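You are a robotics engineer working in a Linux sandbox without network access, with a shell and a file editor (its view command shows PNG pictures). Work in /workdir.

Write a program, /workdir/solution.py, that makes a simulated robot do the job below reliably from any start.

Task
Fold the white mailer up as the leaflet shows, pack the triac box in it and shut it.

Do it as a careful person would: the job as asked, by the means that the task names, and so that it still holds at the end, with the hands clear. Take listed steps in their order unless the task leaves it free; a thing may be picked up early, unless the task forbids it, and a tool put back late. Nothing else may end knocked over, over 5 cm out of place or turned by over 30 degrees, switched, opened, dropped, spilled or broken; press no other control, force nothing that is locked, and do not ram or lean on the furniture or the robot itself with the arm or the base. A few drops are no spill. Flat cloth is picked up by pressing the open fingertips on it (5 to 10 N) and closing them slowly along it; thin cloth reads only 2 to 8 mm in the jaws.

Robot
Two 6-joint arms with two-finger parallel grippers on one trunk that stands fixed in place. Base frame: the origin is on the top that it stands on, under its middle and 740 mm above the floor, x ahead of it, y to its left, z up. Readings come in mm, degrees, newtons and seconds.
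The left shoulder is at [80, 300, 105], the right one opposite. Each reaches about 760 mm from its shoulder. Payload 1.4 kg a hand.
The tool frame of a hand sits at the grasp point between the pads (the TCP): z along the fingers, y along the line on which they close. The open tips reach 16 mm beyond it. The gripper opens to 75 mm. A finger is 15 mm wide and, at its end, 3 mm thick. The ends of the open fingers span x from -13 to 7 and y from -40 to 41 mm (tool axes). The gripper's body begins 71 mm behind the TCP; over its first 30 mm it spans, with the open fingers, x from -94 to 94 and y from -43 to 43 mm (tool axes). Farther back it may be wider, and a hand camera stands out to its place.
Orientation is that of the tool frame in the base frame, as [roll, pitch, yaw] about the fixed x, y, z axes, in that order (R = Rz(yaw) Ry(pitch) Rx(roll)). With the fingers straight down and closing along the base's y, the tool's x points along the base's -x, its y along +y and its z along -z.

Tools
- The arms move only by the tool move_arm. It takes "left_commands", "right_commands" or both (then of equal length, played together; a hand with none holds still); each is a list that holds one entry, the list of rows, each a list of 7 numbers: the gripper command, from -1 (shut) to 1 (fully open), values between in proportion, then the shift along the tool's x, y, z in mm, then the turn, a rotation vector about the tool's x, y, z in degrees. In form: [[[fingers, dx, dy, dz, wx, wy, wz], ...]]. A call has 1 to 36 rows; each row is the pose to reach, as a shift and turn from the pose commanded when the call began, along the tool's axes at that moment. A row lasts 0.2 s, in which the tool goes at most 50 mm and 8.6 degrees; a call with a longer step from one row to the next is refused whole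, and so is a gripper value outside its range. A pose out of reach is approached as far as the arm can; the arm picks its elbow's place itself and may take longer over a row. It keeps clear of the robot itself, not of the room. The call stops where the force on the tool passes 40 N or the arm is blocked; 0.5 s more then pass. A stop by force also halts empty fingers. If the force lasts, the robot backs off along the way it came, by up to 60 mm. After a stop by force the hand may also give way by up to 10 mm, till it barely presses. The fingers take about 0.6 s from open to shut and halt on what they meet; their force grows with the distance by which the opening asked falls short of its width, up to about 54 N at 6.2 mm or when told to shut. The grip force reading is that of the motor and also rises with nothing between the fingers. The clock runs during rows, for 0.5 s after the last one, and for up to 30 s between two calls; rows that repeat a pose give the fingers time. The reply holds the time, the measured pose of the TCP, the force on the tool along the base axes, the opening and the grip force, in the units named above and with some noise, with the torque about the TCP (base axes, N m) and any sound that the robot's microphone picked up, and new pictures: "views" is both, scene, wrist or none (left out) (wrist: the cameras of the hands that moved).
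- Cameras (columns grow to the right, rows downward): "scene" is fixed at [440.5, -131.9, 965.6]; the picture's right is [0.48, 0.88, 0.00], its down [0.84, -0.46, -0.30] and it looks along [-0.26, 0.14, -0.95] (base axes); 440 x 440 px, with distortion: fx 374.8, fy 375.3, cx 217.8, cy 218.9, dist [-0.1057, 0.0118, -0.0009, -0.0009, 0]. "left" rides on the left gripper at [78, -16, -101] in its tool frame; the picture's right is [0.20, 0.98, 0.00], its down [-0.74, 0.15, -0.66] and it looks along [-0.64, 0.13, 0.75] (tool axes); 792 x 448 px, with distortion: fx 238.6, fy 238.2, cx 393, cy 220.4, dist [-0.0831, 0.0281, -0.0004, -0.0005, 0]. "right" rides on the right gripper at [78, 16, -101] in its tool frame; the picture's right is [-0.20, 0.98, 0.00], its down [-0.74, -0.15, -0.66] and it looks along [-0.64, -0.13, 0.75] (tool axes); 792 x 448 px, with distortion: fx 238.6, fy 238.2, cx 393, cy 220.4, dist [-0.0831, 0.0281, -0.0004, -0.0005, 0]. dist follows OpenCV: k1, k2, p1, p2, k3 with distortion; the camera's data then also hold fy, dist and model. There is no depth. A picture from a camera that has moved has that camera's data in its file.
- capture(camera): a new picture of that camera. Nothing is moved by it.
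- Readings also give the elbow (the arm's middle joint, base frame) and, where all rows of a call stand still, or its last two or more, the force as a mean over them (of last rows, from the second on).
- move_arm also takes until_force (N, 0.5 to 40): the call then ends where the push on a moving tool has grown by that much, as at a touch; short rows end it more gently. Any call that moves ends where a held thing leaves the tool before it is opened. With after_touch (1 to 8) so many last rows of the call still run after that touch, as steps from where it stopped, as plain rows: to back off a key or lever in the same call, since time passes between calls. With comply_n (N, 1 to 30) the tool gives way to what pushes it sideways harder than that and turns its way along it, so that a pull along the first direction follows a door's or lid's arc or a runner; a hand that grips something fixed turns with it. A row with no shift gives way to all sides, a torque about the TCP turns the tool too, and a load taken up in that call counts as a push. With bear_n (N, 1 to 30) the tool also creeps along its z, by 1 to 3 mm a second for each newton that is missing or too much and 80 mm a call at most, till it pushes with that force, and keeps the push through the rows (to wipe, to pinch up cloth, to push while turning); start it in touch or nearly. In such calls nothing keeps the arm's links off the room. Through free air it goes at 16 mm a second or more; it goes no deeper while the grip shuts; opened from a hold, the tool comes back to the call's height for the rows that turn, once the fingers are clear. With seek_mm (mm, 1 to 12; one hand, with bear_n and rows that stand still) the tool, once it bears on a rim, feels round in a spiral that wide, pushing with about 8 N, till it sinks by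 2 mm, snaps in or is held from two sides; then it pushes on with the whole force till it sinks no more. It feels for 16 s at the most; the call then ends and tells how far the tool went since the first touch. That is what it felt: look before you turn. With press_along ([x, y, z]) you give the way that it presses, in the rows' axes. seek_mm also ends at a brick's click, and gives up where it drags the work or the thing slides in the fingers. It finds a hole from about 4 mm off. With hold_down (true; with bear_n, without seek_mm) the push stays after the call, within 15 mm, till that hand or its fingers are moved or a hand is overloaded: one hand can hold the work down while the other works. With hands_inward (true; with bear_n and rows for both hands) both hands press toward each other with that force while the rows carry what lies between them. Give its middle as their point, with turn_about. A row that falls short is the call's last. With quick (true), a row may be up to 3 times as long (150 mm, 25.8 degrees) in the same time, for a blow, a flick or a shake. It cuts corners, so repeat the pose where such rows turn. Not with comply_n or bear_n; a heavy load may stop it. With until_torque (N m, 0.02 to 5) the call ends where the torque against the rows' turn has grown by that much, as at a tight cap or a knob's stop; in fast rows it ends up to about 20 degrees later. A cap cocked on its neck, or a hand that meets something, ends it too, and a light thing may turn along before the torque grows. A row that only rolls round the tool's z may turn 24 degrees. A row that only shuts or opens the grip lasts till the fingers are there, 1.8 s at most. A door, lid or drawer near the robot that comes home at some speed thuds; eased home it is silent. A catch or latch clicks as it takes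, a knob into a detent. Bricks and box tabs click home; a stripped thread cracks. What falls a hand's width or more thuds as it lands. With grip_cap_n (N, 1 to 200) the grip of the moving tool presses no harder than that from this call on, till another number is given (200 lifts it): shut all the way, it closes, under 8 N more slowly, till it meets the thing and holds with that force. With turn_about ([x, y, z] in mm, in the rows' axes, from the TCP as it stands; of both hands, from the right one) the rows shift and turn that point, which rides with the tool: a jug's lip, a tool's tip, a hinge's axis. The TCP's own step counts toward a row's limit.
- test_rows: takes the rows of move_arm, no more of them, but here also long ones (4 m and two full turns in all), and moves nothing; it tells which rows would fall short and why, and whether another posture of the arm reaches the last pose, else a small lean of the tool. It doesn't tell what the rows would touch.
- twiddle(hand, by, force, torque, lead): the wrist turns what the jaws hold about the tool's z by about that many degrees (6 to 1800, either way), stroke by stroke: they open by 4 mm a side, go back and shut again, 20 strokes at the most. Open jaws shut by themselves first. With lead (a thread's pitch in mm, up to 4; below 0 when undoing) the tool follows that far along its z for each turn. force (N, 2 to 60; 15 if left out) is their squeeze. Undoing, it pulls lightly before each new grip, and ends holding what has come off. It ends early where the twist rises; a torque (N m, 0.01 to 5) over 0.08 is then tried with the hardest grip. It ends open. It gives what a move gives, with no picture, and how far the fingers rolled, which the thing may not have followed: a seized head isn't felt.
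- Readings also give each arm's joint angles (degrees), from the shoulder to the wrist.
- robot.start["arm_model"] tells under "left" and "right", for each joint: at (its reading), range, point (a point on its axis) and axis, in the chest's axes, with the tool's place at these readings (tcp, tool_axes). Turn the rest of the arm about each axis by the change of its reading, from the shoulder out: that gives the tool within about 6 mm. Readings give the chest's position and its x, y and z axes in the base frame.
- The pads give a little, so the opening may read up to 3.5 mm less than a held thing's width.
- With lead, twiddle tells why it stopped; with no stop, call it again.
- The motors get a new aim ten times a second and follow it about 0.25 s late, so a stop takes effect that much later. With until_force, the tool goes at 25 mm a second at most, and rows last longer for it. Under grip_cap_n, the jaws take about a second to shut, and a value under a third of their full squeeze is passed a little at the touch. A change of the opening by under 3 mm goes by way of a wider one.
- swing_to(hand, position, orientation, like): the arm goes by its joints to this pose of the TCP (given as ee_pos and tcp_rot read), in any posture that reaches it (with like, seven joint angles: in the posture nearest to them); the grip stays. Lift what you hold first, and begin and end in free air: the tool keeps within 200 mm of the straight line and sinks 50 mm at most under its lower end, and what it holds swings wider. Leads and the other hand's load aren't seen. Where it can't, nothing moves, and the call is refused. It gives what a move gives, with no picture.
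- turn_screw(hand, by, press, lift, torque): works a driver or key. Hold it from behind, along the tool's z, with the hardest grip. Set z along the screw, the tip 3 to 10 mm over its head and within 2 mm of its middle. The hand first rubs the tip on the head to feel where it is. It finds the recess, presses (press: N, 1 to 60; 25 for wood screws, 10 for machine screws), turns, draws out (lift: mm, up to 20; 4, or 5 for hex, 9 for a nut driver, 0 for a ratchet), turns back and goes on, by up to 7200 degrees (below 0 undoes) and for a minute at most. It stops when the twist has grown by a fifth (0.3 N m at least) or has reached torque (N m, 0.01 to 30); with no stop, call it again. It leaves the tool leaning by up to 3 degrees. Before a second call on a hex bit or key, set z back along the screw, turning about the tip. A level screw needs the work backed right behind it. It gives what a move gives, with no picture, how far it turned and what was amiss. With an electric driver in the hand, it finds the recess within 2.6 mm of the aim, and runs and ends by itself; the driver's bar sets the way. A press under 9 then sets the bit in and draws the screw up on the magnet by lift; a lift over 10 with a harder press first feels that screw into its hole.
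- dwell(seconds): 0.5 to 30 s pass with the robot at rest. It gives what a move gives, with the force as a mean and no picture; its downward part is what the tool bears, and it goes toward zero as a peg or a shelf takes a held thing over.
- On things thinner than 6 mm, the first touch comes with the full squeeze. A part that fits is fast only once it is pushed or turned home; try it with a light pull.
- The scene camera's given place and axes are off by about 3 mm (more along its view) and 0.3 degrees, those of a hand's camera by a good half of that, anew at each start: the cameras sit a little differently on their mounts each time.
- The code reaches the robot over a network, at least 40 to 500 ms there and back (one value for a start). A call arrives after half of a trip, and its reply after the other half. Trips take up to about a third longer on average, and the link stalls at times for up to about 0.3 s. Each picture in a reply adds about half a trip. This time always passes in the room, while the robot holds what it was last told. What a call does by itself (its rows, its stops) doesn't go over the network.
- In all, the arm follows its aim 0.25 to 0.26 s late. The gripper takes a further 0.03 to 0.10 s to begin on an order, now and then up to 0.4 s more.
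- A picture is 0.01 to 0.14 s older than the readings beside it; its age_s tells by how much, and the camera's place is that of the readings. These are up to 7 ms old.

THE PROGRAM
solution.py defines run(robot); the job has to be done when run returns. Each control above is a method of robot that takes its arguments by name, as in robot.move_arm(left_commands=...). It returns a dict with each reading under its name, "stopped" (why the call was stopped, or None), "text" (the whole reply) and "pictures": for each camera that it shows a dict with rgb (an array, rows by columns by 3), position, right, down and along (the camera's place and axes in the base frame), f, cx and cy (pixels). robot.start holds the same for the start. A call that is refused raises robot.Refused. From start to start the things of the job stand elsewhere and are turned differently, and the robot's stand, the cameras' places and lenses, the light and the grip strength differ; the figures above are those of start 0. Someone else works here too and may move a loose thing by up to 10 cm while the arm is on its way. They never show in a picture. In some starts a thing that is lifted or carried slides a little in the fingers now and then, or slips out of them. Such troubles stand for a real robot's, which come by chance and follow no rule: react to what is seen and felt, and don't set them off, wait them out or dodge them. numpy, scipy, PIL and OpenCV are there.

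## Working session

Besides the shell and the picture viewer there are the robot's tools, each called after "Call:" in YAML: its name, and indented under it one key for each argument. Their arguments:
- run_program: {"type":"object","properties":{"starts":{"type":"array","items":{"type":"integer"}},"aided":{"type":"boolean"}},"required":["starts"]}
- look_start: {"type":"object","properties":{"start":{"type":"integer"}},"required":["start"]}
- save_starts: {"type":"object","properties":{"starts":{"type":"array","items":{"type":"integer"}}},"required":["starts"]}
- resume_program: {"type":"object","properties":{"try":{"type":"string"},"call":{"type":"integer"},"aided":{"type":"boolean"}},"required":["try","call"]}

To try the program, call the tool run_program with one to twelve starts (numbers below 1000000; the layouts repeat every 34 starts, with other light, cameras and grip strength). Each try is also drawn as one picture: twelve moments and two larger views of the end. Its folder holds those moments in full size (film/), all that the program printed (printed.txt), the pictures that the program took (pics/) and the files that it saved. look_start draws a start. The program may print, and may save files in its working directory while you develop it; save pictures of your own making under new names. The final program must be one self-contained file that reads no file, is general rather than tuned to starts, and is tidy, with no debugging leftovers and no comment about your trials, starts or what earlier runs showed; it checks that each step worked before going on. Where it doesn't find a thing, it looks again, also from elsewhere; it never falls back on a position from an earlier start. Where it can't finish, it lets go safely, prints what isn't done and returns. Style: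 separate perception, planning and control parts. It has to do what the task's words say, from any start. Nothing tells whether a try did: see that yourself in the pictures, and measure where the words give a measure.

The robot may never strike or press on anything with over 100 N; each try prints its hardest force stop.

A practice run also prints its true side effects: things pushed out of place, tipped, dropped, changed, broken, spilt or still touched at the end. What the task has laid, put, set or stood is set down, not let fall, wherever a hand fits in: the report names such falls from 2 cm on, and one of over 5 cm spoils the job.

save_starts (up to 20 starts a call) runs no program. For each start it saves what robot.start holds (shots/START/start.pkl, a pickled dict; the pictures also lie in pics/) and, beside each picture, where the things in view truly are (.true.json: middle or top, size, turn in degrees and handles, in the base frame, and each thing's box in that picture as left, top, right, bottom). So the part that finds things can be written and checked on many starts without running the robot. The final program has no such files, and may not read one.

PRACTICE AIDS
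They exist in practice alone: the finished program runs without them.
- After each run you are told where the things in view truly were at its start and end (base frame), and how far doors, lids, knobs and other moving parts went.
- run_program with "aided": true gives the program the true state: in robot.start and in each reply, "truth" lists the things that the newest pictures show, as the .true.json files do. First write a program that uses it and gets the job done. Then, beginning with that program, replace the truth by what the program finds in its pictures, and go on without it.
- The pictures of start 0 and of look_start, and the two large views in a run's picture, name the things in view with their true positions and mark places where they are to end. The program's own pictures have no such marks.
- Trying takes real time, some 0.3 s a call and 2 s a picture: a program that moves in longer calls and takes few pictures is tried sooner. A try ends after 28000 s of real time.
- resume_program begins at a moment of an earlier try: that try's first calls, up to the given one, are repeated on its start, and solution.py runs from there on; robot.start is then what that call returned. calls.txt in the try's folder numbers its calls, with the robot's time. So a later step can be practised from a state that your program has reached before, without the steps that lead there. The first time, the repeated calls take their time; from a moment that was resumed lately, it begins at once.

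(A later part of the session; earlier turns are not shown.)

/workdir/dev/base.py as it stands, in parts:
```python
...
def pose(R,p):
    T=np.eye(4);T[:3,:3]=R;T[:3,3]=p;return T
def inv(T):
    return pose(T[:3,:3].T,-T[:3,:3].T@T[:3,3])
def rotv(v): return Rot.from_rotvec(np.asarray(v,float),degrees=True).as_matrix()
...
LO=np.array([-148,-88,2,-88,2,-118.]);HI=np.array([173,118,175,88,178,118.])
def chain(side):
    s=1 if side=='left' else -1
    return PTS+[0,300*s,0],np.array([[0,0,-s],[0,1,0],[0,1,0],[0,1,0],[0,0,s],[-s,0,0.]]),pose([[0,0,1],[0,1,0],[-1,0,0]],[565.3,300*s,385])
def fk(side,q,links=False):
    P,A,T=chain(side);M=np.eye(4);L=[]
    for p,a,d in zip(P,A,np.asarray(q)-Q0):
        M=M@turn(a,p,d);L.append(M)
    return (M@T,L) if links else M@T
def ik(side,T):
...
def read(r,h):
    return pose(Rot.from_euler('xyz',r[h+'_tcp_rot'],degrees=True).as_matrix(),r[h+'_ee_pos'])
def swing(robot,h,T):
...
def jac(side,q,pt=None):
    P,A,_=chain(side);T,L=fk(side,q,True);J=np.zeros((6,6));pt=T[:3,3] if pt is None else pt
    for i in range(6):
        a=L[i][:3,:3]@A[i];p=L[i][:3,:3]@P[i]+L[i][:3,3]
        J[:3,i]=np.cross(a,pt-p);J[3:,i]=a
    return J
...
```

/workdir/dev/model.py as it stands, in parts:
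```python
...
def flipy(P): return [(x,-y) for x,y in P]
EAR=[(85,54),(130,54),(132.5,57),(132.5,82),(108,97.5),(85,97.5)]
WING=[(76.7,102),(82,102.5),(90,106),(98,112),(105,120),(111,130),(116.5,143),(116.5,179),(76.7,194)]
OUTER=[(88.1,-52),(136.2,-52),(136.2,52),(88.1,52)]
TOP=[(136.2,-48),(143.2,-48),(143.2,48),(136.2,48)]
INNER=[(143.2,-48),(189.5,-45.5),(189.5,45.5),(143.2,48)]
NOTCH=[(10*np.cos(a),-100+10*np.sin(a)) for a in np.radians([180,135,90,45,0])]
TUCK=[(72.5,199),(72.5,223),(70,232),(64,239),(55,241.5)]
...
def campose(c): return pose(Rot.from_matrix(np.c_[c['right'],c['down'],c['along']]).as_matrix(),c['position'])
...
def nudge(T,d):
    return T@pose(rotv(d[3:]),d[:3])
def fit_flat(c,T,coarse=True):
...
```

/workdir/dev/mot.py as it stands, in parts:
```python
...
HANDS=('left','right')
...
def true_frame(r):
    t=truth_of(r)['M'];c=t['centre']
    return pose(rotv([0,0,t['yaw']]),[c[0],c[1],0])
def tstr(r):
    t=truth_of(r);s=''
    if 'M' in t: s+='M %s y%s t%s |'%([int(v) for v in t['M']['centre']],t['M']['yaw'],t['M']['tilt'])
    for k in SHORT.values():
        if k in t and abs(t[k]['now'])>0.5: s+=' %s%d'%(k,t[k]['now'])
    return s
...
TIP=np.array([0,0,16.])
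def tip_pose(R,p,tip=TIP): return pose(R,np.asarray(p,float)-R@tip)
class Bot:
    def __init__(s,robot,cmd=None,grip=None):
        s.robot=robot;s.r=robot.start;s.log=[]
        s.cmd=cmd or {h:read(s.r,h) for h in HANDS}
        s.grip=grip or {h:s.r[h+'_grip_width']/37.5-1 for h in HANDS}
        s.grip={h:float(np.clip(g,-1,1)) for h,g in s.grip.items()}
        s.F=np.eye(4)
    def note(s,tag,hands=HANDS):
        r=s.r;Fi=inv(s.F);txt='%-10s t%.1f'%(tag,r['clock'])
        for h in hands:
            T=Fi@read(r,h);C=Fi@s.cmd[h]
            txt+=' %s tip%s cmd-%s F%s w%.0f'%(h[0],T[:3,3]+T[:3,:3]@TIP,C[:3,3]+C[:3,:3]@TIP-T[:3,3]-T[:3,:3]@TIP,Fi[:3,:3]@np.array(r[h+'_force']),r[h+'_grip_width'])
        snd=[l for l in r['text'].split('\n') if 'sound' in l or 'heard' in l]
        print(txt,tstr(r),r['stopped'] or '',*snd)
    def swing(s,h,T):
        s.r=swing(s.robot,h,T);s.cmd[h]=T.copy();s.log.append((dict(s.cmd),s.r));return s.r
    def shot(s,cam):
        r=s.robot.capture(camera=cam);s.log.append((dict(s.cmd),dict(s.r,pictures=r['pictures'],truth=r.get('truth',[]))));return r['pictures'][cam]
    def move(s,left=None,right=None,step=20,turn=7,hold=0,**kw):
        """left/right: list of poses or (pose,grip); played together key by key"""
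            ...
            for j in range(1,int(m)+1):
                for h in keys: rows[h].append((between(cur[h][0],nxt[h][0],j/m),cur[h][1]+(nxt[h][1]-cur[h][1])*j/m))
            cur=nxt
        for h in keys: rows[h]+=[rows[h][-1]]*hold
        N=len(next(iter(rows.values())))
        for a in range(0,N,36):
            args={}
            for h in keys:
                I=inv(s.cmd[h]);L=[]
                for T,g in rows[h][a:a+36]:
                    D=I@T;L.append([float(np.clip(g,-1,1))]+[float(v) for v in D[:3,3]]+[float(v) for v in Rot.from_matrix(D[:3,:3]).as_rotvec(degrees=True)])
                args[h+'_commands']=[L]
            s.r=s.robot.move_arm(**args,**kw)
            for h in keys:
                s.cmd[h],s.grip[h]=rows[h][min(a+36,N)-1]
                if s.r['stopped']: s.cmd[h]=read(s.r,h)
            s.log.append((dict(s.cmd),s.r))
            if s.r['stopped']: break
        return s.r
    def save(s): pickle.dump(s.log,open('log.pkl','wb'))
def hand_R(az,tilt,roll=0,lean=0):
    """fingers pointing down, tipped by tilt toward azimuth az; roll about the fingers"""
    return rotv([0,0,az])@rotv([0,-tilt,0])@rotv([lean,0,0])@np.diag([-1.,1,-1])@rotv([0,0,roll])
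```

View /workdir/v/a.png

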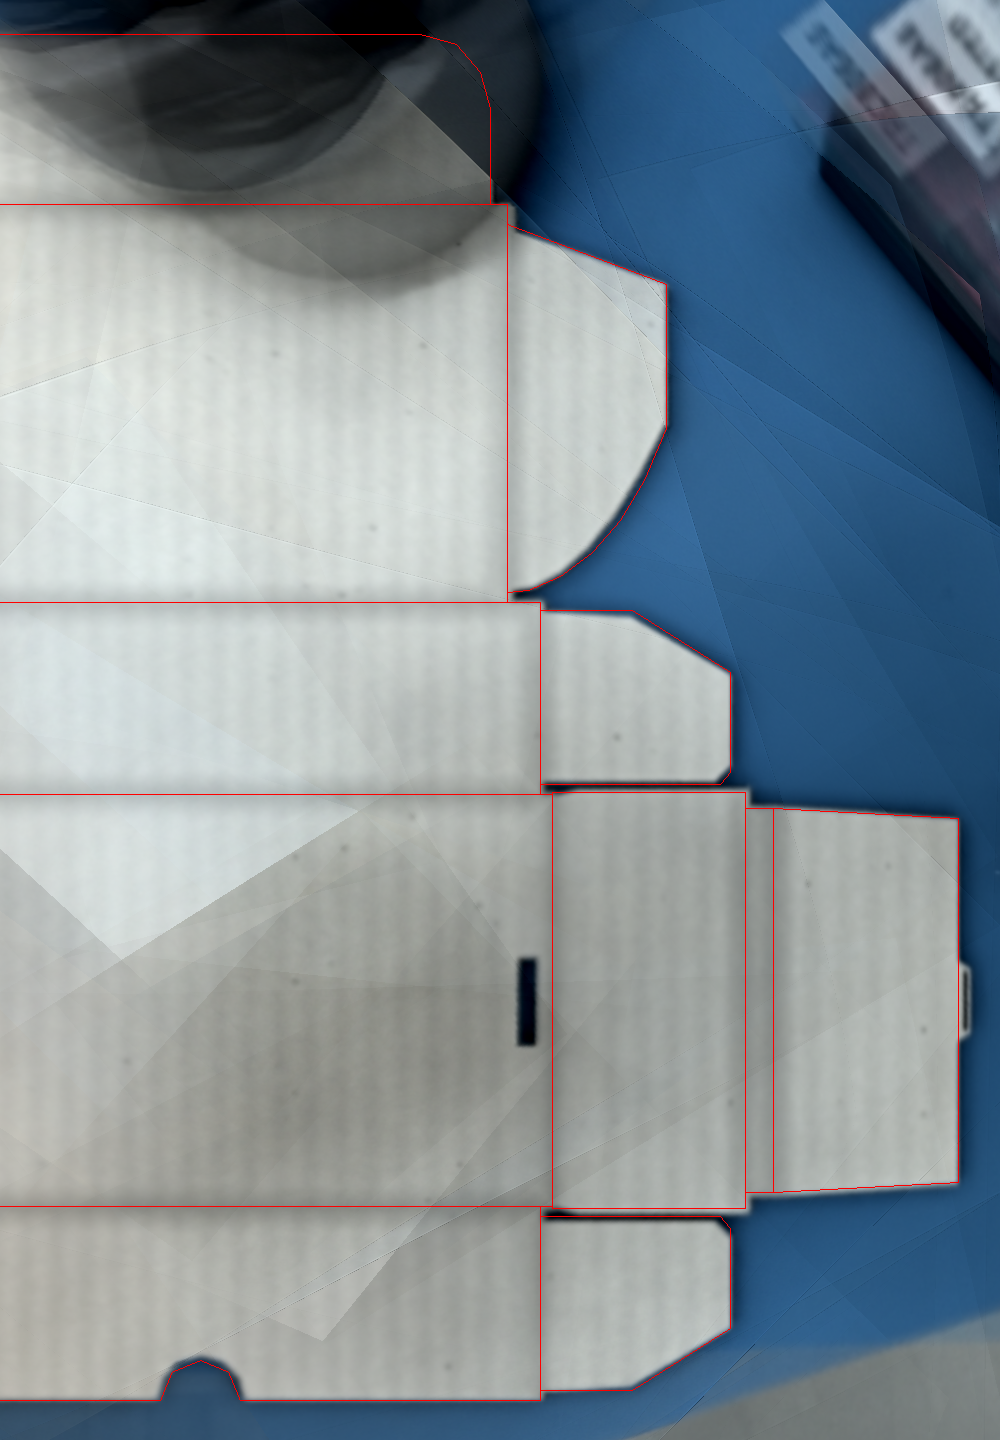

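```bash
cd /workdir; python3 - <<'E'
import re
s=open('dev/model.py').read()
s=s.replace("EAR=[(85,54),(130,54),(132.5,57),(132.5,82),(108,97.5),(85,97.5)]","EAR=[(85,54.5),(129.5,54.5),(132.5,57.5),(132.5,81.5),(108,96.6),(85,97.2)]")
s=s.replace("WING=[(76.7,102),(82,102.5),(90,106),(98,112),(105,120),(111,130),(116.5,143),(116.5,179),(76.7,194)]","WING=[(76.7,102.5),(82,103),(90,106.7),(97.5,112.6),(104.3,120.5),(110.3,130.3),(116.3,144),(116.3,178.5),(76.7,193.3)]")
s=s.replace("OUTER=[(88.1,-52),(136.2,-52),(136.2,52),(88.1,52)]","OUTER=[(88.1,-52.8),(136.2,-52.8),(136.2,52.8),(88.1,52.8)]")
s=s.replace("NOTCH=[(10*np.cos(a),-100+10*np.sin(a)) for a in np.radians([180,135,90,45,0])]","NOTCH=[(11*np.cos(a),-100+11*np.sin(a)) for a in np.radians([180,144,108,72,36,0])]")
open('dev/model.py','w').write(s)
E
cat > dev/calib2.py <<'E'
import sys; sys.path.insert(0,'/workdir/dev')
from mot import *
from model import *
from scipy.optimize import least_squares
np.set_printoptions(precision=2)
out=pickle.load(open('/workdir/dev/calib1.pkl','rb'))
MASS=[(1,1.47,[80,0,240]),(2,0.98,[200,0,420]),(3,0.47,[385,0,440]),(4,0.40,[410,0,429]),(5,0.7,[480,0,425])]
def grav(h,q):
    P,A,_=chain(h);T,L=fk(h,q,True);tau=np.zeros(6);s=1 if h=='left' else -1
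    for k,m,c in MASS:
        c=L[k][:3,:3]@(np.array(c)+[0,300*s,0])+L[k][:3,3]
        for i in range(k+1):
            a=L[i][:3,:3]@A[i];p=L[i][:3,:3]@P[i]+L[i][:3,3];tau[i]+=a@np.cross(c-p,[0,0,-9.81*m])/1000
    return tau
if __name__=='__main__':
 for d,(M,L) in out.items():
  for hand in HANDS:
    D=[]
    for h,r,c,T,ok,res in L:
        if h!=hand or ok.sum()<105: continue
        T,ok,res,uv=fit_flat(c,T,False)
        q=ik(h,read(r,h));D.append((q,inv(read(r,h))@campose(c),M@T,grav(h,q)))
    pickle.dump(D,open(f'/workdir/dev/cal_{d}_{hand}.pkl','wb'))
    for mode in ('off','off+sag','off+sag+bl'):
        def f(x):
            R=[]
            for q,C,T,g in D:
                dq=x[:6].copy()
                if 'sag' in mode: dq+=x[12:18]*g
                if 'bl' in mode: dq+=x[18:24]*np.tanh(g/0.05)
                Tp=fk(hand,q+dq)@nudge(C,x[6:12])
                a=Tp@inv(C);b=T@inv(C)
                R.append(np.r_[a[:3,3]-b[:3,3],3*Rot.from_matrix(a[:3,:3]@b[:3,:3].T).as_rotvec(degrees=True)])
            return np.r_[np.ravel(R),x[:6]*.05,x[6:9]*.3,x[9:12]*2,x[12:]*.1]
        s=least_squares(f,np.zeros(24),loss='soft_l1');R=f(s.x)[:len(D)*6].reshape(-1,6)
        print(d,hand,mode,len(D),'rms',np.sqrt((R**2).mean(0))/[1,1,1,3,3,3]);print('    ',s.x[:6],s.x[6:12],s.x[12:18] if 'sag' in mode else '',s.x[18:] if 'bl' in mode else '')
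E
python3 dev/calib2.py
```

```text
008_start33 left off 17 rms [0.86 0.62 0.97 0.22 0.22 0.16]
     [ 0.17  0.13 -0.06  0.72  2.03  0.33] [ 0.93 -0.88  0.64  0.03  0.14  0.05]  
008_start33 left off+sag 17 rms [0.79 0.55 0.83 0.24 0.16 0.16]
     [0.19 0.38 0.68 0.82 2.06 0.37] [ 0.94 -1.28  1.14  0.07  0.14  0.05] [ 0.   -0.04 -0.18  0.7   0.54 -2.74] 
008_start33 left off+sag+bl 17 rms [0.79 0.52 0.84 0.24 0.15 0.16]
     [0.2  0.28 0.49 0.79 2.06 0.37] [ 0.99 -1.26  1.13  0.09  0.14  0.05] [-0.   -0.04 -0.16  0.28  0.58 -0.04] [-0.    0.07  0.12  0.13  0.01 -0.47]
008_start33 right off 15 rms [1.43 1.97 1.16 0.62 0.44 0.28]
     [-2.25  0.61 -0.03  1.87 -1.55 -1.66] [ 0.84 -2.26  2.12 -0.18 -0.12 -0.16]  
008_start33 right off+sag 15 rms [1.44 1.51 0.83 0.62 0.36 0.24]
     [-2.18  1.16  2.19  1.96 -1.54 -1.58] [ 1.14 -2.89  2.5  -0.26 -0.11 -0.18] [-0.   -0.09 -0.49  1.5  -0.64 -7.02] 
008_start33 right off+sag+bl 15 rms [1.2  1.5  0.8  0.66 0.36 0.2 ]
     [-2.23  1.03  1.67  1.93 -1.47 -1.63] [ 1.13 -2.66  2.42 -0.28 -0.12 -0.18] [ 0.   -0.11 -0.47  1.36  0.9  -0.09] [ 0.    0.26  0.41  0.04 -0.46 -1.16]
008_start0 left off 19 rms [1.49 1.81 1.62 0.42 0.25 0.21]
     [-1.88  2.23 -1.96  3.33  0.07 -6.01] [-2.43 -1.89  1.86  0.16  0.12  0.26]  
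008_start0 left off+sag 19 rms [1.28 1.55 1.19 0.49 0.19 0.21]
     [-1.9   3.08 -3.71  3.54  0.08 -6.  ] [-2.67 -2.44  2.75  0.23  0.15  0.31] [ 0.   -0.09  0.26  1.03  0.58 -2.11] 
008_start0 left off+sag+bl 19 rms [1.19 1.55 1.17 0.47 0.22 0.21]
     [-1.91  2.41 -2.77  3.46  0.03 -6.  ] [-2.54 -2.43  2.68  0.27  0.18  0.34] [-0.   -0.08  0.23  0.18  1.15 -0.08] [-0.    0.6  -0.69  0.26 -0.13 -0.39]
008_start0 right off 18 rms [3.58 2.61 2.87 0.61 0.79 0.26]
     [ 2.98 -1.92  2.29 -4.24  0.55  5.12] [0.21 6.83 2.18 0.22 0.29 0.25]  
008_start0 right off+sag 18 rms [3.56 2.37 1.26 0.8  0.84 0.22]
     [ 2.94 -3.11  3.39 -3.69  0.51  5.07] [0.11 5.59 3.65 0.44 0.33 0.3 ] [-0.    0.26 -0.29  1.04  1.07 -6.87] 
008_start0 right off+sag+bl 18 rms [3.57 2.23 1.16 0.85 0.82 0.22]
     [ 2.94 -3.18  2.78 -3.71  0.53  5.09] [0.15 5.55 3.44 0.47 0.34 0.3 ] [-0.    0.26 -0.3   0.82 -0.25 -0.09] [ 0.    0.05  0.69  0.15  0.31 -1.17]
```

```bash
cd /workdir; python3 - <<'E'
s=open('dev/mot.py').read()
s=s.replace("""        s.cmd=cmd or {h:read(s.r,h) for h in HANDS}""","""        s.off=off or {h:np.zeros(6) for h in HANDS}
        s.out=open('out.txt','w',buffering=1)
        s.cmd=cmd or {h:s.where(h) for h in HANDS}""").replace("grip=None):","grip=None,off=None):")
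s=s.replace("    def note(s,tag","""    def where(s,h): return fk(h,ik(h,read(s.r,h))+s.off[h])
    def motor(s,h,T):
        q=ik(h,T)-s.off[h]
        if np.isnan(q).any() or (q<LO).any() or (q>HI).any(): s.say('LIMIT',h,q)
        return fk(h,q)
    def say(s,*a): print(*a,file=s.out)
    def note(s,tag""")
s=s.replace("T=Fi@read(r,h);","T=Fi@s.where(h);").replace("print(txt,tstr(r)","s.say(txt,tstr(r)").replace("swing(s.robot,h,T);s.cmd","swing(s.robot,h,s.motor(h,T));s.cmd")
s=s.replace("I=inv(s.cmd[h]);L=[]","I=inv(s.motor(h,s.cmd[h]));L=[]").replace("D=I@T;","D=I@s.motor(h,T);").replace("s.cmd[h]=read(s.r,h)","s.cmd[h]=s.where(h)")
s=s.replace("'%-10s t%.1f'%(tag,r['clock'])","'%-7s #%d'%(tag,len(s.log))").replace(" w%.0f'%(h[0]","'%(h[0]").replace(",r[h+'_grip_width'])\n        snd",")\n        snd")
s+='''
OFF={33:{'left':np.array([0.17,0.13,-0.06,0.72,2.03,0.33]),'right':np.array([-2.25,0.61,-0.03,1.87,-1.55,-1.66])},
     0:{'left':np.array([-1.88,2.23,-1.96,3.33,0.07,-6.01]),'right':np.array([2.98,-1.92,2.29,-4.24,0.55,5.12])}}
'''
open('dev/mot.py','w').write(s)
E
cat > dev/show.py <<'E'
import sys,glob,cv2,numpy as np
d=sorted(glob.glob('/workdir/runs/*'),key=lambda p:int(p.split('/')[-1].split('_')[0]))[-1] if len(sys.argv)<2 or sys.argv[1]=='-' else glob.glob('/workdir/runs/'+sys.argv[1]+'*')[0]
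f=[x for x in sorted(glob.glob(d+'/pics/*.png')) if '000_' not in x]
if len(sys.argv)>2: f=eval('f['+sys.argv[2]+']') if ':' in sys.argv[2] else [f[int(i)] for i in sys.argv[2].split(',')]
ims=[]
for x in f:
    im=cv2.imread(x)
    if 'scene' in x: im=cv2.copyMakeBorder(im,4,4,176,176,0)
    else: im=im[::-1,::-1].copy()
    cv2.putText(im,x.split('/')[-1][:-4],(5,25),0,0.9,(0,0,255),2);ims.append(im)
n=2 if len(ims)<=4 else 3
if n==3: ims=[cv2.resize(i,None,fx=2/3,fy=2/3,interpolation=cv2.INTER_AREA) for i in ims]
while len(ims)%n: ims.append(ims[0]*0)
cv2.imwrite('/workdir/v/a.png',np.vstack([np.hstack(ims[i:i+n]) for i in range(0,len(ims),n)]))
E
cat > o <<'E'
#!/bin/bash
d=$(ls -d /workdir/runs/* | sort -V | tail -1); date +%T; cat $d/out.txt; grep -A12 Traceback $d/printed.txt | tail -5
E
chmod +x o
cat > solution.py <<'E'
import sys; sys.path.insert(0,'/workdir/dev')
from mot import *
def run(robot):
    b=Bot(robot,off=OFF[33]);M=true_frame(robot.start);M[:3,:3]=rotv([0,0,88.6]);b.F=M
    def P(R,p): return M@tip_pose(R,p)
    b.move(left=(None,-1),right=(None,-1),hold=2)
    R=hand_R(0,30)
    b.swing('right',P(R,[-60,15,30]));b.move(right=P(R,[-60,15,-2]),hold=2);b.note('hold',['right'])
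    R=rotv([30,0,0])@hand_R(180,25)
    b.swing('left',P(R,[50,-115,30]))
    b.move(left=P(R,[50,-110,-6]),hold=2,views='both');b.note('down',['left'])
    def arc(a,r): return P(R,[50,-51.5-r*np.cos(np.radians(a)),1.5+r*np.sin(np.radians(a))])
    b.move(left=arc(-10,46),hold=2);b.note('in',['left'])
    for a in (0,10,20,30): b.move(left=arc(a,42),hold=1);b.note('a%d'%a,['left'])
    b.move(left=[arc(20,60),arc(0,60)],hold=1);b.note('free',['left']);b.shot('left')
    b.move(left=[arc(-10,60),arc(-10,44),arc(0,42)],hold=1)
    for a in (15,30,45,60,75,90): b.move(left=arc(a,36),hold=1);b.note('a%d'%a,['left'])
    b.shot('left');b.shot('right')
    b.move(left=[arc(a,36) for a in (75,60,45,30)]+[arc(20,60)],hold=1);b.note('free',['left'])
    b.r=robot.dwell(seconds=10);b.note('10s',['left'])
    b.move(left=[arc(a,36) for a in (20,30,45,60,75,90)])
    for a in (105,120,135): b.move(left=arc(a,36),hold=1);b.note('a%d'%a,['left'])
    b.shot('right')
    b.move(left=[arc(a,36) for a in (120,105,90,75,60,45,30)]+[arc(20,60)],hold=1);b.note('free',['left'])
    b.r=robot.dwell(seconds=10);b.note('10s',['left'])
    b.shot('right');b.shot('scene')
    b.save()
E
```

```text
(no output)
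```

Call:
run_program:
  starts: [33]
  aided: true

```text
start 33: the program ran to its end; ended at 61 s after 32 calls; force stops 0; side effects: mailer is still touched; picture: runs/009_start33/film.png
truly, at the start (base frame, mm): white mailer middle [252.0, -7.0, 2.0], turned 89.0 degrees; triac box middle [228.0, 252.0, 14.0], turned -118.0 degrees; white mailer inside top [248.0, -7.0, 3.0], turned 89.0 degrees; white mailer right inner wall middle [256.0, 159.0, 2.0], turned to 0.0 degrees (shut 90.0, open 0.0); white mailer left inner wall middle [248.0, -174.0, 2.0], turned to 0.0 degrees (shut 90.0, open 0.0); white mailer left front ear middle [324.0, -116.0, 2.0], turned to -0.0 degrees (shut 90.0, open 0.0); white mailer right front ear middle [329.0, 98.0, 2.0], turned to -0.0 degrees (shut 90.0, open 0.0); white mailer left wall top middle [249.0, -147.0, 2.0], turned to -0.0 degrees (shut 90.0, open 0.0); white mailer right wall top middle [256.0, 132.0, 2.0], turned to 0.0 degrees (shut 90.0, open 0.0); white mailer left outer wall middle [249.0, -120.0, 2.0], turned to -0.0 degrees (shut 90.0, open 0.0); white mailer right outer wall middle [255.0, 105.0, 2.0], turned to -0.0 degrees (shut 90.0, open 0.0); white mailer left back ear middle [175.0, -112.0, 2.0], turned to 0.0 degrees (shut 90.0, open 0.0); white mailer right back ear middle [181.0, 102.0, 2.0], turned to 0.0 degrees (shut 90.0, open 0.0); white mailer front wall middle [327.0, -9.0, 2.0], turned to 0.0 degrees (shut 90.0, open 0.0); white mailer right lid wing middle [104.0, 91.0, 2.0], turned to 0.0 degrees (shut 90.0, open 0.0); white mailer left lid wing middle [99.0, -98.0, 2.0], turned to 0.0 degrees (shut 90.0, open 0.0)
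truly, at the end (base frame, mm): white mailer middle [245.0, -2.0, 2.0], turned 94.0 degrees; triac box middle [228.0, 252.0, 14.0], turned -118.0 degrees; white mailer inside top [241.0, -2.0, 3.0], turned 94.0 degrees; white mailer left outer wall middle [252.0, -114.0, 2.0], turned to 0.6 degrees (shut 90.0, open 0.0); white mailer front wall middle [320.0, 3.0, 2.0], turned to 0.0 degrees (shut 90.0, open 0.0); white mailer left back ear middle [178.0, -114.0, 2.0], turned to 1.0 degrees (shut 90.0, open 0.0); white mailer left wall top middle [254.0, -142.0, 2.0], turned to -0.0 degrees (shut 90.0, open 0.0); white mailer back wall middle [169.0, -7.0, 2.0], turned to 0.1 degrees (shut 90.0, open 0.0); white mailer right front ear middle [312.0, 109.0, 2.0], turned to -0.0 degrees (shut 90.0, open 0.0); white mailer left front ear middle [326.0, -104.0, 2.0], turned to 1.1 degrees (shut 90.0, open 0.0); white mailer left inner wall middle [255.0, -168.0, 2.0], turned to -0.0 degrees (shut 90.0, open 0.0); white mailer left lid wing middle [100.0, -106.0, 2.0], turned to 1.3 degrees (shut 90.0, open 0.0); white mailer right outer wall middle [238.0, 110.0, 2.0], turned to 0.2 degrees (shut 90.0, open 0.0); white mailer lid middle [96.0, -12.0, 2.0], turned to -0.1 degrees (shut 90.0, open 0.0); white mailer right wall top middle [236.0, 137.0, 2.0], turned to 0.0 degrees (shut 90.0, open 0.0); white mailer right inner wall middle [234.0, 164.0, 2.0], turned to 0.0 degrees (shut 90.0, open 0.0)
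truly, parts that move: white mailer right inner wall turns from 90 (shut) to 0 (open) degrees: 0 at the start, 0 to 0 on the way, 0 at the end; white mailer left inner wall turns from 90 (shut) to 0 (open) degrees: 0 at the start, 0 to 0 on the way, -0 at the end; white mailer left front ear turns from 90 (shut) to 0 (open) degrees: -0 at the start, -0 to 1.8 on the way, 1.1 at the end; white mailer right front ear turns from 90 (shut) to 0 (open) degrees: -0 at the start, -0 to -0 on the way, -0 at the end; white mailer left wall top turns from 90 (shut) to 0 (open) degrees: -0 at the start, -0 to -0 on the way, -0 at the end; white mailer right wall top turns from 90 (shut) to 0 (open) degrees: 0 at the start, 0 to 0 on the way, 0 at the end; white mailer left outer wall turns from 90 (shut) to 0 (open) degrees: -0 at the start, -0 to 3 on the way, 0.6 at the end; white mailer right outer wall turns from 90 (shut) to 0 (open) degrees: -0 at the start, -0 to 0.2 on the way, 0.2 at the end
```

```bash
cd /workdir; ./o; python3 dev/show.py - 1:7
```

```text
23:37:42
hold    #3 r tip[-59.9  13.9   6.5] cmd-[-0.1  1.1 -8.5] F[-2.9  1.1  9.2] M [252, -7, 2] y89.0 t0 | 
down    #5 l tip[  50.7 -108.7   -6. ] cmd-[-0.7 -1.3  0. ] F[-0.7 -1.1  0.3] M [252, -7, 2] y89.0 t0 | 
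in      #6 l tip[ 54.2 -96.   -8. ] cmd-[-4.2 -0.8  1.5] F[ 0.6 -1.7 -0.3] M [252, -7, 2] y89.0 t0 | 
a0      #7 l tip[ 53.  -96.   -2.3] cmd-[-3.   2.5  3.8] F[ 1.1 -1.2 -2.1] M [252, -7, 2] y89.0 t0 | F2 
a10     #8 l tip[ 52.8 -96.3   0.7] cmd-[-2.8  3.4  8.1] F[ 0.5 -1.4 -1.9] M [252, -7, 2] y89.0 t0 | F4 
a20     #9 l tip[ 52.6 -96.9   5.1] cmd-[-2.6  6.  10.8] F[ 1.2 -0.9 -2.1] M [252, -7, 2] y89.0 t0 | F5 
a30     #10 l tip[ 50.9 -89.4  17.2] cmd-[-0.9  1.5  5.3] F[-0.1 -0.4  0. ] M [251, -7, 2] y89.0 t0 | F0 
free    #11 l tip[  50.5 -110.9    5.8] cmd-[-0.5 -0.6 -4.3] F[-0.3 -0.3  0.5] M [251, -7, 2] y89.0 t0 | F0 
a15     #14 l tip[ 56.7 -90.6   1.6] cmd-[-6.7  4.3  9.2] F[ 1.7 -2.7 -2.6] M [250, -5, 3] y90.0 t1 | F6 lbe0 lo1 lw0 
a30     #15 l tip[ 56.1 -91.1   7. ] cmd-[-6.1  8.4 12.5] F[ 1.2 -2.9 -3.2] M [249, -5, 3] y90.0 t1 | F7 lbe1 lo1 lw0 
a45     #16 l tip[ 56.5 -89.8  13.3] cmd-[-6.5 12.9 13.6] F[ 1.5 -2.5 -2.3] M [249, -5, 6] y91.0 t3 | F9 lfe1 lbe2 lo3 lw1 
a60     #17 l tip[ 52.4 -76.9  23.8] cmd-[-2.4  7.4  8.9] F[-0.1 -1.1 -0.9] M [245, -3, 2] y94.0 t0 | lfe1 lbe1 lo0 lw1 
a75     #18 l tip[ 50.4 -65.2  33.6] cmd-[-0.4  4.4  2.7] F[-1.5 -1.3 -0.5] M [245, -3, 2] y94.0 t0 | lfe1 lbe1 lo0 lw1 
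a90     #19 l tip[ 52.1 -52.4  34.9] cmd-[-2.1  0.9  2.6] F[-0.3 -1.4  0.6] M [245, -3, 2] y94.0 t0 | lfe1 lbe1 lo0 lw1 
free    #22 l tip[  49.1 -106.6   24.2] cmd-[ 0.9 -1.3 -2.2] F[-0.2  0.9 -0.9] M [245, -3, 2] y94.0 t0 | lfe1 lbe1 lo0 lw1 
10s     #22 l tip[  49.2 -106.9   24.2] cmd-[ 0.8 -1.  -2.2] F[0.9 1.6 0.3] M [245, -2, 2] y94.0 t0 | lfe1 lbe1 lo0 lw1 
a105    #24 l tip[ 51.8 -42.8  34.3] cmd-[-1.8  0.7  2. ] F[ 0.4 -1.6 -0.2] M [245, -2, 2] y94.0 t0 | lfe1 lbe1 lo0 lw1 
a120    #25 l tip[ 50.5 -34.3  30.3] cmd-[-0.5  0.8  2.3] F[ 0.4 -0.7 -0.2] M [245, -2, 2] y94.0 t0 | lfe1 lbe1 lo0 lw1 
a135    #26 l tip[ 51.3 -26.9  24.5] cmd-[-1.3  0.8  2.5] F[ 0.2 -1.5 -0.8] M [245, -2, 2] y94.0 t0 | lfe1 lbe1 lo0 lw1 
free    #28 l tip[  47.9 -106.1   24. ] cmd-[ 2.1 -1.8 -2. ] F[ 0.8  1.  -1. ] M [245, -2, 2] y94.0 t0 | lfe1 lbe1 lo0 lw1 
10s     #28 l tip[  48.  -106.4   24. ] cmd-[ 2.  -1.5 -2. ] F[-0.1  0.4  0.3] M [245, -2, 2] y94.0 t0 | lfe1 lbe1 lo0 lw1 
```

View /workdir/v/a.png

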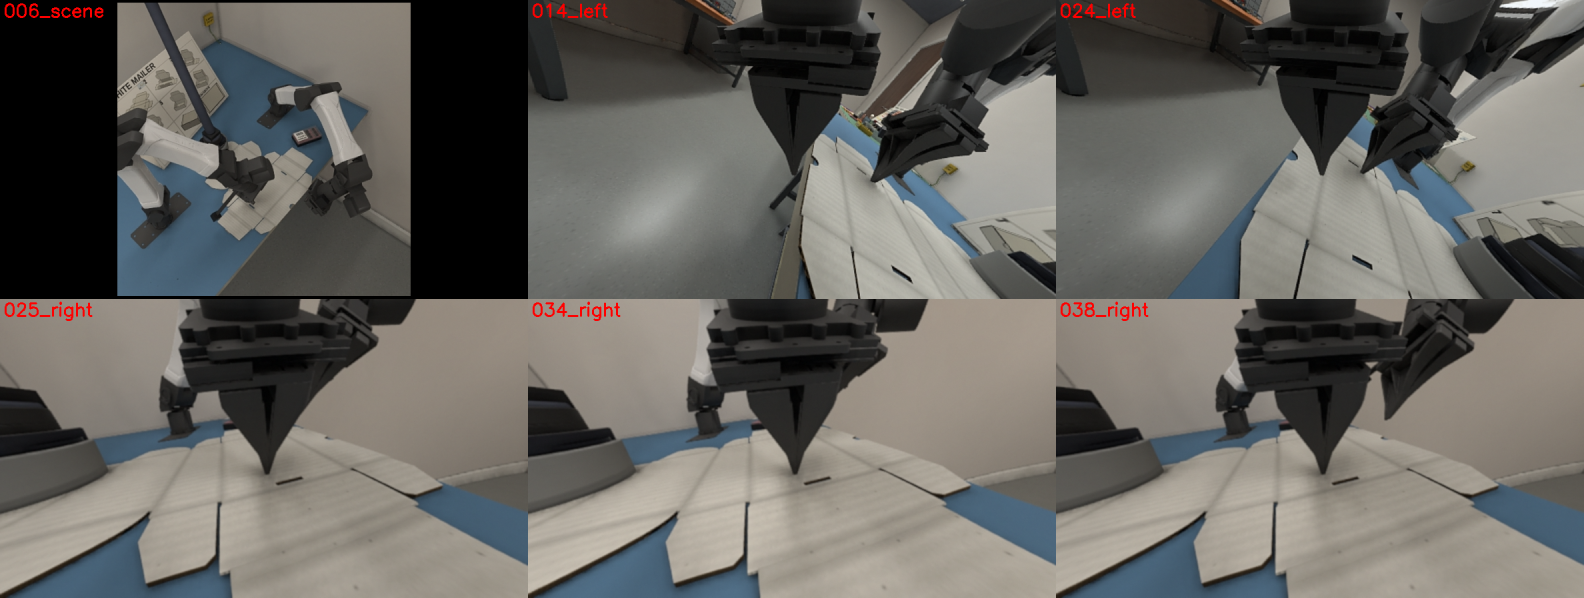

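```bash
cd /workdir; cat >> dev/mot.py <<'E'
STIFF=np.array([80,80,80,10,10,10.])
def loaded(h,T,F,tip=TIP,Mo=(0,0,0)):
    """pose to command so that the hand rests at T while it pushes with F at its tip"""
    q=ik(h,T);J=jac(h,q,T[:3,3]+T[:3,:3]@tip)
    return fk(h,q+np.degrees(J.T@np.r_[np.asarray(F)/1000,Mo]/STIFF))
E
cat > solution.py <<'E'
import sys; sys.path.insert(0,'/workdir/dev')
from mot import *
def run(robot):
    b=Bot(robot,off=OFF[33]);M=true_frame(robot.start);M[:3,:3]=rotv([0,0,88.6]);b.F=M
    def P(R,p): return M@tip_pose(R,p)
    def PF(h,R,p,F): return loaded(h,P(R,p),M[:3,:3]@F)
    b.move(left=(None,-1),right=(None,1),hold=2)
    R=hand_R(0,35)
    b.swing('right',P(R,[-35,-3,30]));b.move(right=[P(R,[-35,-3,9]),PF('right',R,[-35,-3,7],[0,0,-20])],hold=2,step=8);b.note('hold',['right'])
    R=rotv([40,0,0])@hand_R(180,25)
    b.swing('left',P(R,[45,-115,30]))
    b.move(left=P(R,[45,-110,-12]),hold=2,views='wrist');b.note('down',['left'])
    def arc(a,r,ft=0,fr=0):
        c,s=np.cos(np.radians(a)),np.sin(np.radians(a))
        Ra=rotv([40-max(0,a)*0.4,0,0])@hand_R(180,25)
        return PF('left',Ra,[45,-51.5-r*c,1.5+r*s],[0,ft*s+fr*c,ft*c-fr*s])
    b.move(left=arc(-18,42),hold=2);b.note('in',['left'])
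    for a in (-10,0,10,20,30): b.move(left=arc(a,38,3),hold=1);b.note('a%d'%a,['left'])
    b.shot('left')
    b.move(left=[arc(0,40),arc(-15,45)],hold=1);b.note('free',['left'])
    b.move(left=[arc(a,38,3) for a in (0,15,30)])
    for a in (45,60,75,90): b.move(left=arc(a,36,3),hold=1);b.note('a%d'%a,['left'])
    b.shot('left');b.shot('right')
    b.move(left=[arc(a,36) for a in (75,60,45,30,15)],hold=1);b.note('free',['left'])
    b.r=robot.dwell(seconds=10);b.note('10s',['left'])
    b.move(left=[arc(a,36,2) for a in (20,30,45,60,75,90)])
    for a in (105,120,135): b.move(left=arc(a,38,3),hold=1);b.note('a%d'%a,['left'])
    b.shot('right')
    b.move(left=[arc(a,36) for a in (120,105,90,75,60,45,30)],hold=1);b.note('free',['left'])
    b.r=robot.dwell(seconds=10);b.note('10s',['left'])
    b.shot('right');b.shot('left')
    b.save()
E
```

```text
(no output)
```

Call:
run_program:
  starts: [33]
  aided: true

```text
start 33: the program crashed; ended at 8 s after 4 calls; force stops 0; side effects: mailer is still touched; picture: runs/010_start33/film.png
truly, at the start (base frame, mm): white mailer middle [252.0, -7.0, 2.0], turned 89.0 degrees; triac box middle [228.0, 252.0, 14.0], turned -118.0 degrees; white mailer inside top [248.0, -7.0, 3.0], turned 89.0 degrees; white mailer right inner wall middle [256.0, 159.0, 2.0], turned to 0.0 degrees (shut 90.0, open 0.0); white mailer left inner wall middle [248.0, -174.0, 2.0], turned to 0.0 degrees (shut 90.0, open 0.0); white mailer left front ear middle [324.0, -116.0, 2.0], turned to -0.0 degrees (shut 90.0, open 0.0); white mailer right front ear middle [329.0, 98.0, 2.0], turned to -0.0 degrees (shut 90.0, open 0.0); white mailer left wall top middle [249.0, -147.0, 2.0], turned to -0.0 degrees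 (shut 90.0, open 0.0); white mailer right wall top middle [256.0, 132.0, 2.0], turned to 0.0 degrees (shut 90.0, open 0.0); white mailer left outer wall middle [249.0, -120.0, 2.0], turned to -0.0 degrees (shut 90.0, open 0.0); white mailer right outer wall middle [255.0, 105.0, 2.0], turned to -0.0 degrees (shut 90.0, open 0.0); white mailer left back ear middle [175.0, -112.0, 2.0], turned to 0.0 degrees (shut 90.0, open 0.0); white mailer right back ear middle [181.0, 102.0, 2.0], turned to 0.0 degrees (shut 90.0, open 0.0); white mailer front wall middle [327.0, -9.0, 2.0], turned to 0.0 degrees (shut 90.0, open 0.0); white mailer right lid wing middle [104.0, 91.0, 2.0], turned to 0.0 degrees (shut 90.0, open 0.0); white mailer left lid wing middle [99.0, -98.0, 2.0], turned to 0.0 degrees (shut 90.0, open 0.0)
truly, at the end (base frame, mm): white mailer middle [252.0, -7.0, 2.0], turned 89.0 degrees; triac box middle [228.0, 252.0, 14.0], turned -118.0 degrees; white mailer inside top [248.0, -7.0, 3.0], turned 89.0 degrees; white mailer left outer wall middle [249.0, -120.0, 2.0], turned to 0.0 degrees (shut 90.0, open 0.0); white mailer front wall middle [327.0, -9.0, 2.0], turned to 0.0 degrees (shut 90.0, open 0.0); white mailer back wall middle [177.0, -5.0, 2.0], turned to 0.0 degrees (shut 90.0, open 0.0); white mailer left wall top middle [249.0, -147.0, 2.0], turned to -0.0 degrees (shut 90.0, open 0.0); white mailer left front ear middle [324.0, -116.0, 2.0], turned to 0.0 degrees (shut 90.0, open 0.0); white mailer left back ear middle [175.0, -112.0, 2.0], turned to 0.0 degrees (shut 90.0, open 0.0); white mailer left inner wall middle [248.0, -174.0, 2.0], turned to -0.0 degrees (shut 90.0, open 0.0); white mailer lid middle [103.0, -4.0, 2.0], turned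 to -0.0 degrees (shut 90.0, open 0.0); white mailer right outer wall middle [255.0, 105.0, 2.0], turned to 0.0 degrees (shut 90.0, open 0.0); white mailer left lid wing middle [99.0, -98.0, 2.0], turned to 0.0 degrees (shut 90.0, open 0.0); white mailer right front ear middle [329.0, 98.0, 2.0], turned to 0.0 degrees (shut 90.0, open 0.0); white mailer right back ear middle [181.0, 102.0, 2.0], turned to 0.0 degrees (shut 90.0, open 0.0); white mailer right wall top middle [256.0, 132.0, 2.0], turned to -0.0 degrees (shut 90.0, open 0.0)
truly, parts that move: white mailer right inner wall turns from 90 (shut) to 0 (open) degrees: 0 at the start, 0 to 0 on the way, 0 at the end; white mailer left inner wall turns from 90 (shut) to 0 (open) degrees: 0 at the start, 0 to 0 on the way, -0 at the end; white mailer left front ear turns from 90 (shut) to 0 (open) degrees: -0 at the start, -0 to -0 on the way, 0 at the end; white mailer right front ear turns from 90 (shut) to 0 (open) degrees: -0 at the start, -0 to -0 on the way, 0 at the end; white mailer left wall top turns from 90 (shut) to 0 (open) degrees: -0 at the start, -0 to -0 on the way, -0 at the end; white mailer right wall top turns from 90 (shut) to 0 (open) degrees: 0 at the start, 0 to 0 on the way, -0 at the end; white mailer left outer wall turns from 90 (shut) to 0 (open) degrees: -0 at the start, -0 to -0 on the way, 0 at the end; white mailer right outer wall turns from 90 (shut) to 0 (open) degrees: -0 at the start, -0 to -0 on the way, 0 at the end
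Traceback (most recent call last):
  File "solution.py", line 11, in run
    b.swing('left',P(R,[45,-115,30]))
    ~~~~~~~^^^^^^^^^^^^^^^^^^^^^^^^^^
  File "/workdir/dev/mot.py", line 55, in swing
    s.r=swing(s.robot,h,s.motor(h,T));s.cmd[h]=T.copy();s.log.append((dict(s.cmd),s.r));return s.r
        ~~~~~^^^^^^^^^^^^^^^^^^^^^^^^
  File "/workdir/dev/base.py", line 51, in swing
    return robot.swing_to(hand=h,position=[float(v) for v in T[:3,3]],orientation=[float(v) for v in Rot.from_matrix(T[:3,:3]).as_euler('xyz',degrees=True)])
           ~~~~~~~~~~~~~~^^^^^^^^^^^^^^^^^^^^^^^^^^^^^^^^^^^^^^^^^^^^^^^^^^^^^^^^^^^^^^^^^^^^^^^^^^^^^^^^^^^^^^^^^^^^^^^^^^^^^^^^^^^^^^^^^^^^^^^^^^^^^^^^^^^^
Refused: it found no way there; nothing moved
```

```bash
cd /workdir; ./o; python3 dev/show.py - 1:7
```

```text
23:39:22
hold    #3 r tip[-41.8   2.4   3.1] cmd-[-60.8  38.7 -45.5] F[ 0.6  0.1 19.2] M [252, -7, 2] y89.0 t0 | 
LIMIT left [ 28.2  70.1  23.6 110.7  48.1 -63.4]
  File "/workdir/dev/mot.py", line 55, in swing
    s.r=swing(s.robot,h,s.motor(h,T));s.cmd[h]=T.copy();s.log.append((dict(s.cmd),s.r));return s.r
        ~~~~~^^^^^^^^^^^^^^^^^^^^^^^^
  File "/workdir/dev/base.py", line 51, in swing
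    return robot.swing_to(hand=h,position=[float(v) for v in T[:3,3]],orientation=[float(v) for v in Rot.from_matrix(T[:3,:3]).as_euler('xyz',degrees=True)])Traceback (most recent call last):
  File "/workdir/dev/show.py", line 14, in <module>
    cv2.imwrite('/workdir/v/a.png',np.vstack([np.hstack(ims[i:i+n]) for i in range(0,len(ims),n)]))
                                   ~~~~~~~~~^^^^^^^^^^^^^^^^^^^^^^^^^^^^^^^^^^^^^^^^^^^^^^^^^^^^^^
    return _nx.concatenate(arrs, 0, dtype=dtype, casting=casting)
           ~~~~~~~~~~~~~~~^^^^^^^^^^^^^^^^^^^^^^^^^^^^^^^^^^^^^^^
ValueError: need at least one array to concatenate
```

View /workdir/v/a.png

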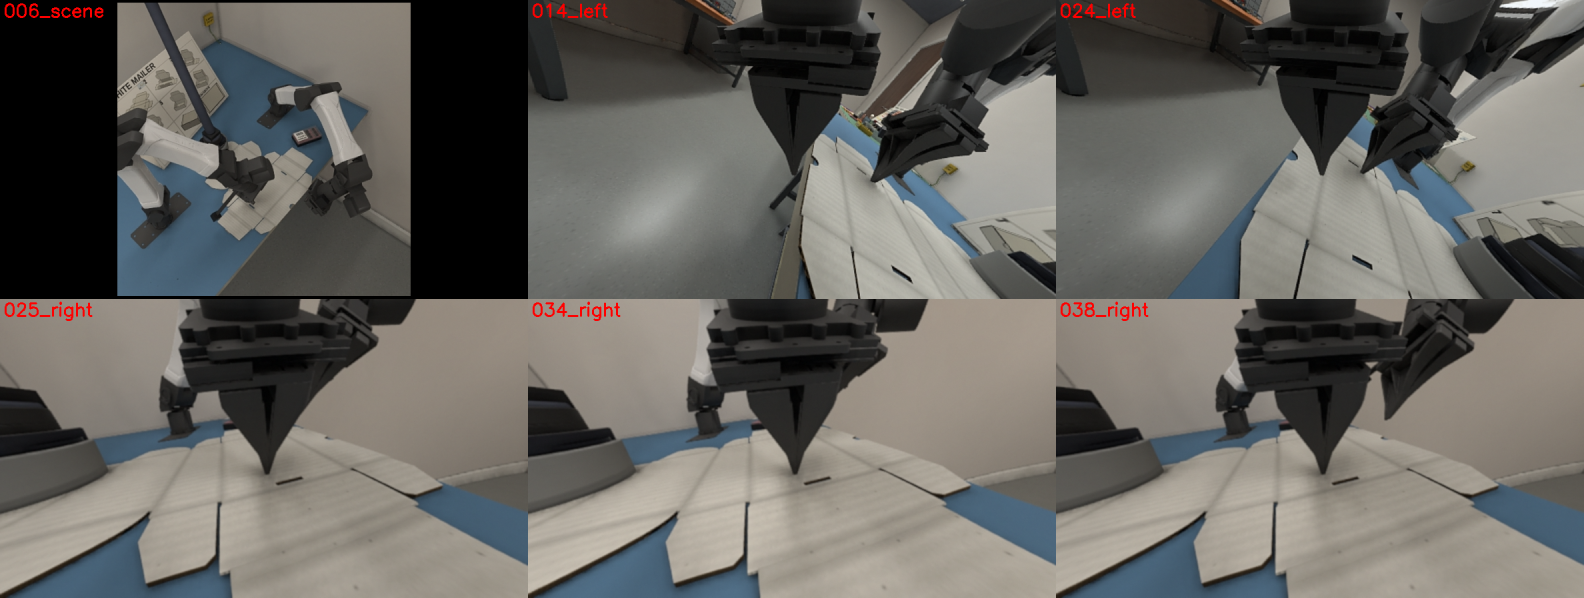

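```bash
cd /workdir; cat > dev/dry.py <<'E'
import sys,os,runpy,json; sys.path.insert(0,'/workdir/dev')
from mot import *
class Dry:
    class Refused(Exception): pass
    def __init__(s,n):
        s.start=pickle.load(open(f'/workdir/shots/{n}/start.pkl','rb'));s.start['truth']=json.load(open(f'/workdir/shots/{n}/pics/000_scene.true.json'))['things']
        s.T={h:read(s.start,h) for h in HANDS};s.n=0
    def rep(s):
        r=dict(s.start);s.n+=1
        for h in HANDS: r[h+'_ee_pos']=s.T[h][:3,3];r[h+'_tcp_rot']=Rot.from_matrix(s.T[h][:3,:3]).as_euler('xyz',degrees=True)
        return r
    def move_arm(s,**k):
        for h in HANDS:
            if h+'_commands' in k:
                rows=np.array(k[h+'_commands'][0]);s.T[h]=s.T[h]@pose(rotv(rows[-1,4:]),rows[-1,1:4])
        return s.rep()
    def swing_to(s,hand,position,orientation,like=None):
        s.T[hand]=pose(Rot.from_euler('xyz',orientation,degrees=True).as_matrix(),position);return s.rep()
    def capture(s,camera): return s.rep()
    def dwell(s,seconds): return s.rep()
os.chdir('/tmp');runpy.run_path('/workdir/solution.py')['run'](Dry(int(sys.argv[1])))
L=[l for l in open('/tmp/out.txt')];last='';seen=set()
for i,l in enumerate(L):
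    if 'LIMIT' not in l: last=l.split()[0]
    elif last not in seen: seen.add(last);print('after',last,l.strip())
E
sed -i 's/rotv(\[40,0,0\])@hand_R(180,25)/rotv([35,0,0])@hand_R(180,45)/; s/rotv(\[40-max(0,a)\*0.4,0,0\])@hand_R(180,25)/rotv([35-max(0,a)*0.3,0,0])@hand_R(180,45)/' solution.py; python3 dev/dry.py 33
```

```text
(no output)
```

Call:
run_program:
  starts: [33]
  aided: true

```text
start 33: the program ran to its end; ended at 62 s after 31 calls; force stops 0; side effects: mailer is still touched; picture: runs/011_start33/film.png
truly, at the start (base frame, mm): white mailer middle [252.0, -7.0, 2.0], turned 89.0 degrees; triac box middle [228.0, 252.0, 14.0], turned -118.0 degrees; white mailer inside top [248.0, -7.0, 3.0], turned 89.0 degrees; white mailer right inner wall middle [256.0, 159.0, 2.0], turned to 0.0 degrees (shut 90.0, open 0.0); white mailer left inner wall middle [248.0, -174.0, 2.0], turned to 0.0 degrees (shut 90.0, open 0.0); white mailer left front ear middle [324.0, -116.0, 2.0], turned to -0.0 degrees (shut 90.0, open 0.0); white mailer right front ear middle [329.0, 98.0, 2.0], turned to -0.0 degrees (shut 90.0, open 0.0); white mailer left wall top middle [249.0, -147.0, 2.0], turned to -0.0 degrees (shut 90.0, open 0.0); white mailer right wall top middle [256.0, 132.0, 2.0], turned to 0.0 degrees (shut 90.0, open 0.0); white mailer left outer wall middle [249.0, -120.0, 2.0], turned to -0.0 degrees (shut 90.0, open 0.0); white mailer right outer wall middle [255.0, 105.0, 2.0], turned to -0.0 degrees (shut 90.0, open 0.0); white mailer left back ear middle [175.0, -112.0, 2.0], turned to 0.0 degrees (shut 90.0, open 0.0); white mailer right back ear middle [181.0, 102.0, 2.0], turned to 0.0 degrees (shut 90.0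, open 0.0); white mailer front wall middle [327.0, -9.0, 2.0], turned to 0.0 degrees (shut 90.0, open 0.0); white mailer right lid wing middle [104.0, 91.0, 2.0], turned to 0.0 degrees (shut 90.0, open 0.0); white mailer left lid wing middle [99.0, -98.0, 2.0], turned to 0.0 degrees (shut 90.0, open 0.0)
truly, at the end (base frame, mm): white mailer middle [249.0, -7.0, 2.0], turned 91.0 degrees; triac box middle [228.0, 252.0, 14.0], turned -118.0 degrees; white mailer inside top [245.0, -7.0, 3.0], turned 91.0 degrees; white mailer front wall middle [317.0, -6.0, 18.0], turned to 45.1 degrees (shut 90.0, open 0.0); white mailer right front ear middle [315.0, 101.0, 18.0], turned to 0.0 degrees (shut 90.0, open 0.0); white mailer left outer wall middle [250.0, -119.0, 2.0], turned to 0.1 degrees (shut 90.0, open 0.0); white mailer left front ear middle [317.0, -113.0, 18.0], turned to 0.0 degrees (shut 90.0, open 0.0); white mailer back wall middle [173.0, -8.0, 2.0], turned to 0.0 degrees (shut 90.0, open 0.0); white mailer left wall top middle [250.0, -147.0, 2.0], turned to -0.0 degrees (shut 90.0, open 0.0); white mailer left back ear middle [176.0, -115.0, 2.0], turned to 0.0 degrees (shut 90.0, open 0.0); white mailer right outer wall middle [248.0, 106.0, 2.0], turned to 0.0 degrees (shut 90.0, open 0.0); white mailer left inner wall middle [251.0, -173.0, 2.0], turned to -0.0 degrees (shut 90.0, open 0.0); white mailer right wall top middle [247.0, 133.0, 2.0], turned to -0.0 degrees (shut 90.0, open 0.0); white mailer right inner wall middle [247.0, 159.0, 2.0], turned to -0.0 degrees (shut 90.0, open 0.0); white mailer lid middle [99.0, -9.0, 2.0], turned to -0.0 degrees (shut 90.0, open 0.0); white mailer left lid wing middle [99.0, -103.0, 2.0], turned to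 0.0 degrees (shut 90.0, open 0.0)
truly, parts that move: white mailer right inner wall turns from 90 (shut) to 0 (open) degrees: 0 at the start, 0 to 0 on the way, -0 at the end; white mailer left inner wall turns from 90 (shut) to 0 (open) degrees: 0 at the start, 0 to 0 on the way, -0 at the end; white mailer left front ear turns from 90 (shut) to 0 (open) degrees: -0 at the start, -0 to -0 on the way, 0 at the end; white mailer right front ear turns from 90 (shut) to 0 (open) degrees: -0 at the start, -0 to -0 on the way, 0 at the end; white mailer left wall top turns from 90 (shut) to 0 (open) degrees: -0 at the start, -0 to -0 on the way, -0 at the end; white mailer right wall top turns from 90 (shut) to 0 (open) degrees: 0 at the start, 0 to 0 on the way, -0 at the end; white mailer left outer wall turns from 90 (shut) to 0 (open) degrees: -0 at the start, -0 to 0.1 on the way, 0.1 at the end; white mailer right outer wall turns from 90 (shut) to 0 (open) degrees: -0 at the start, -0 to -0 on the way, 0 at the end
```

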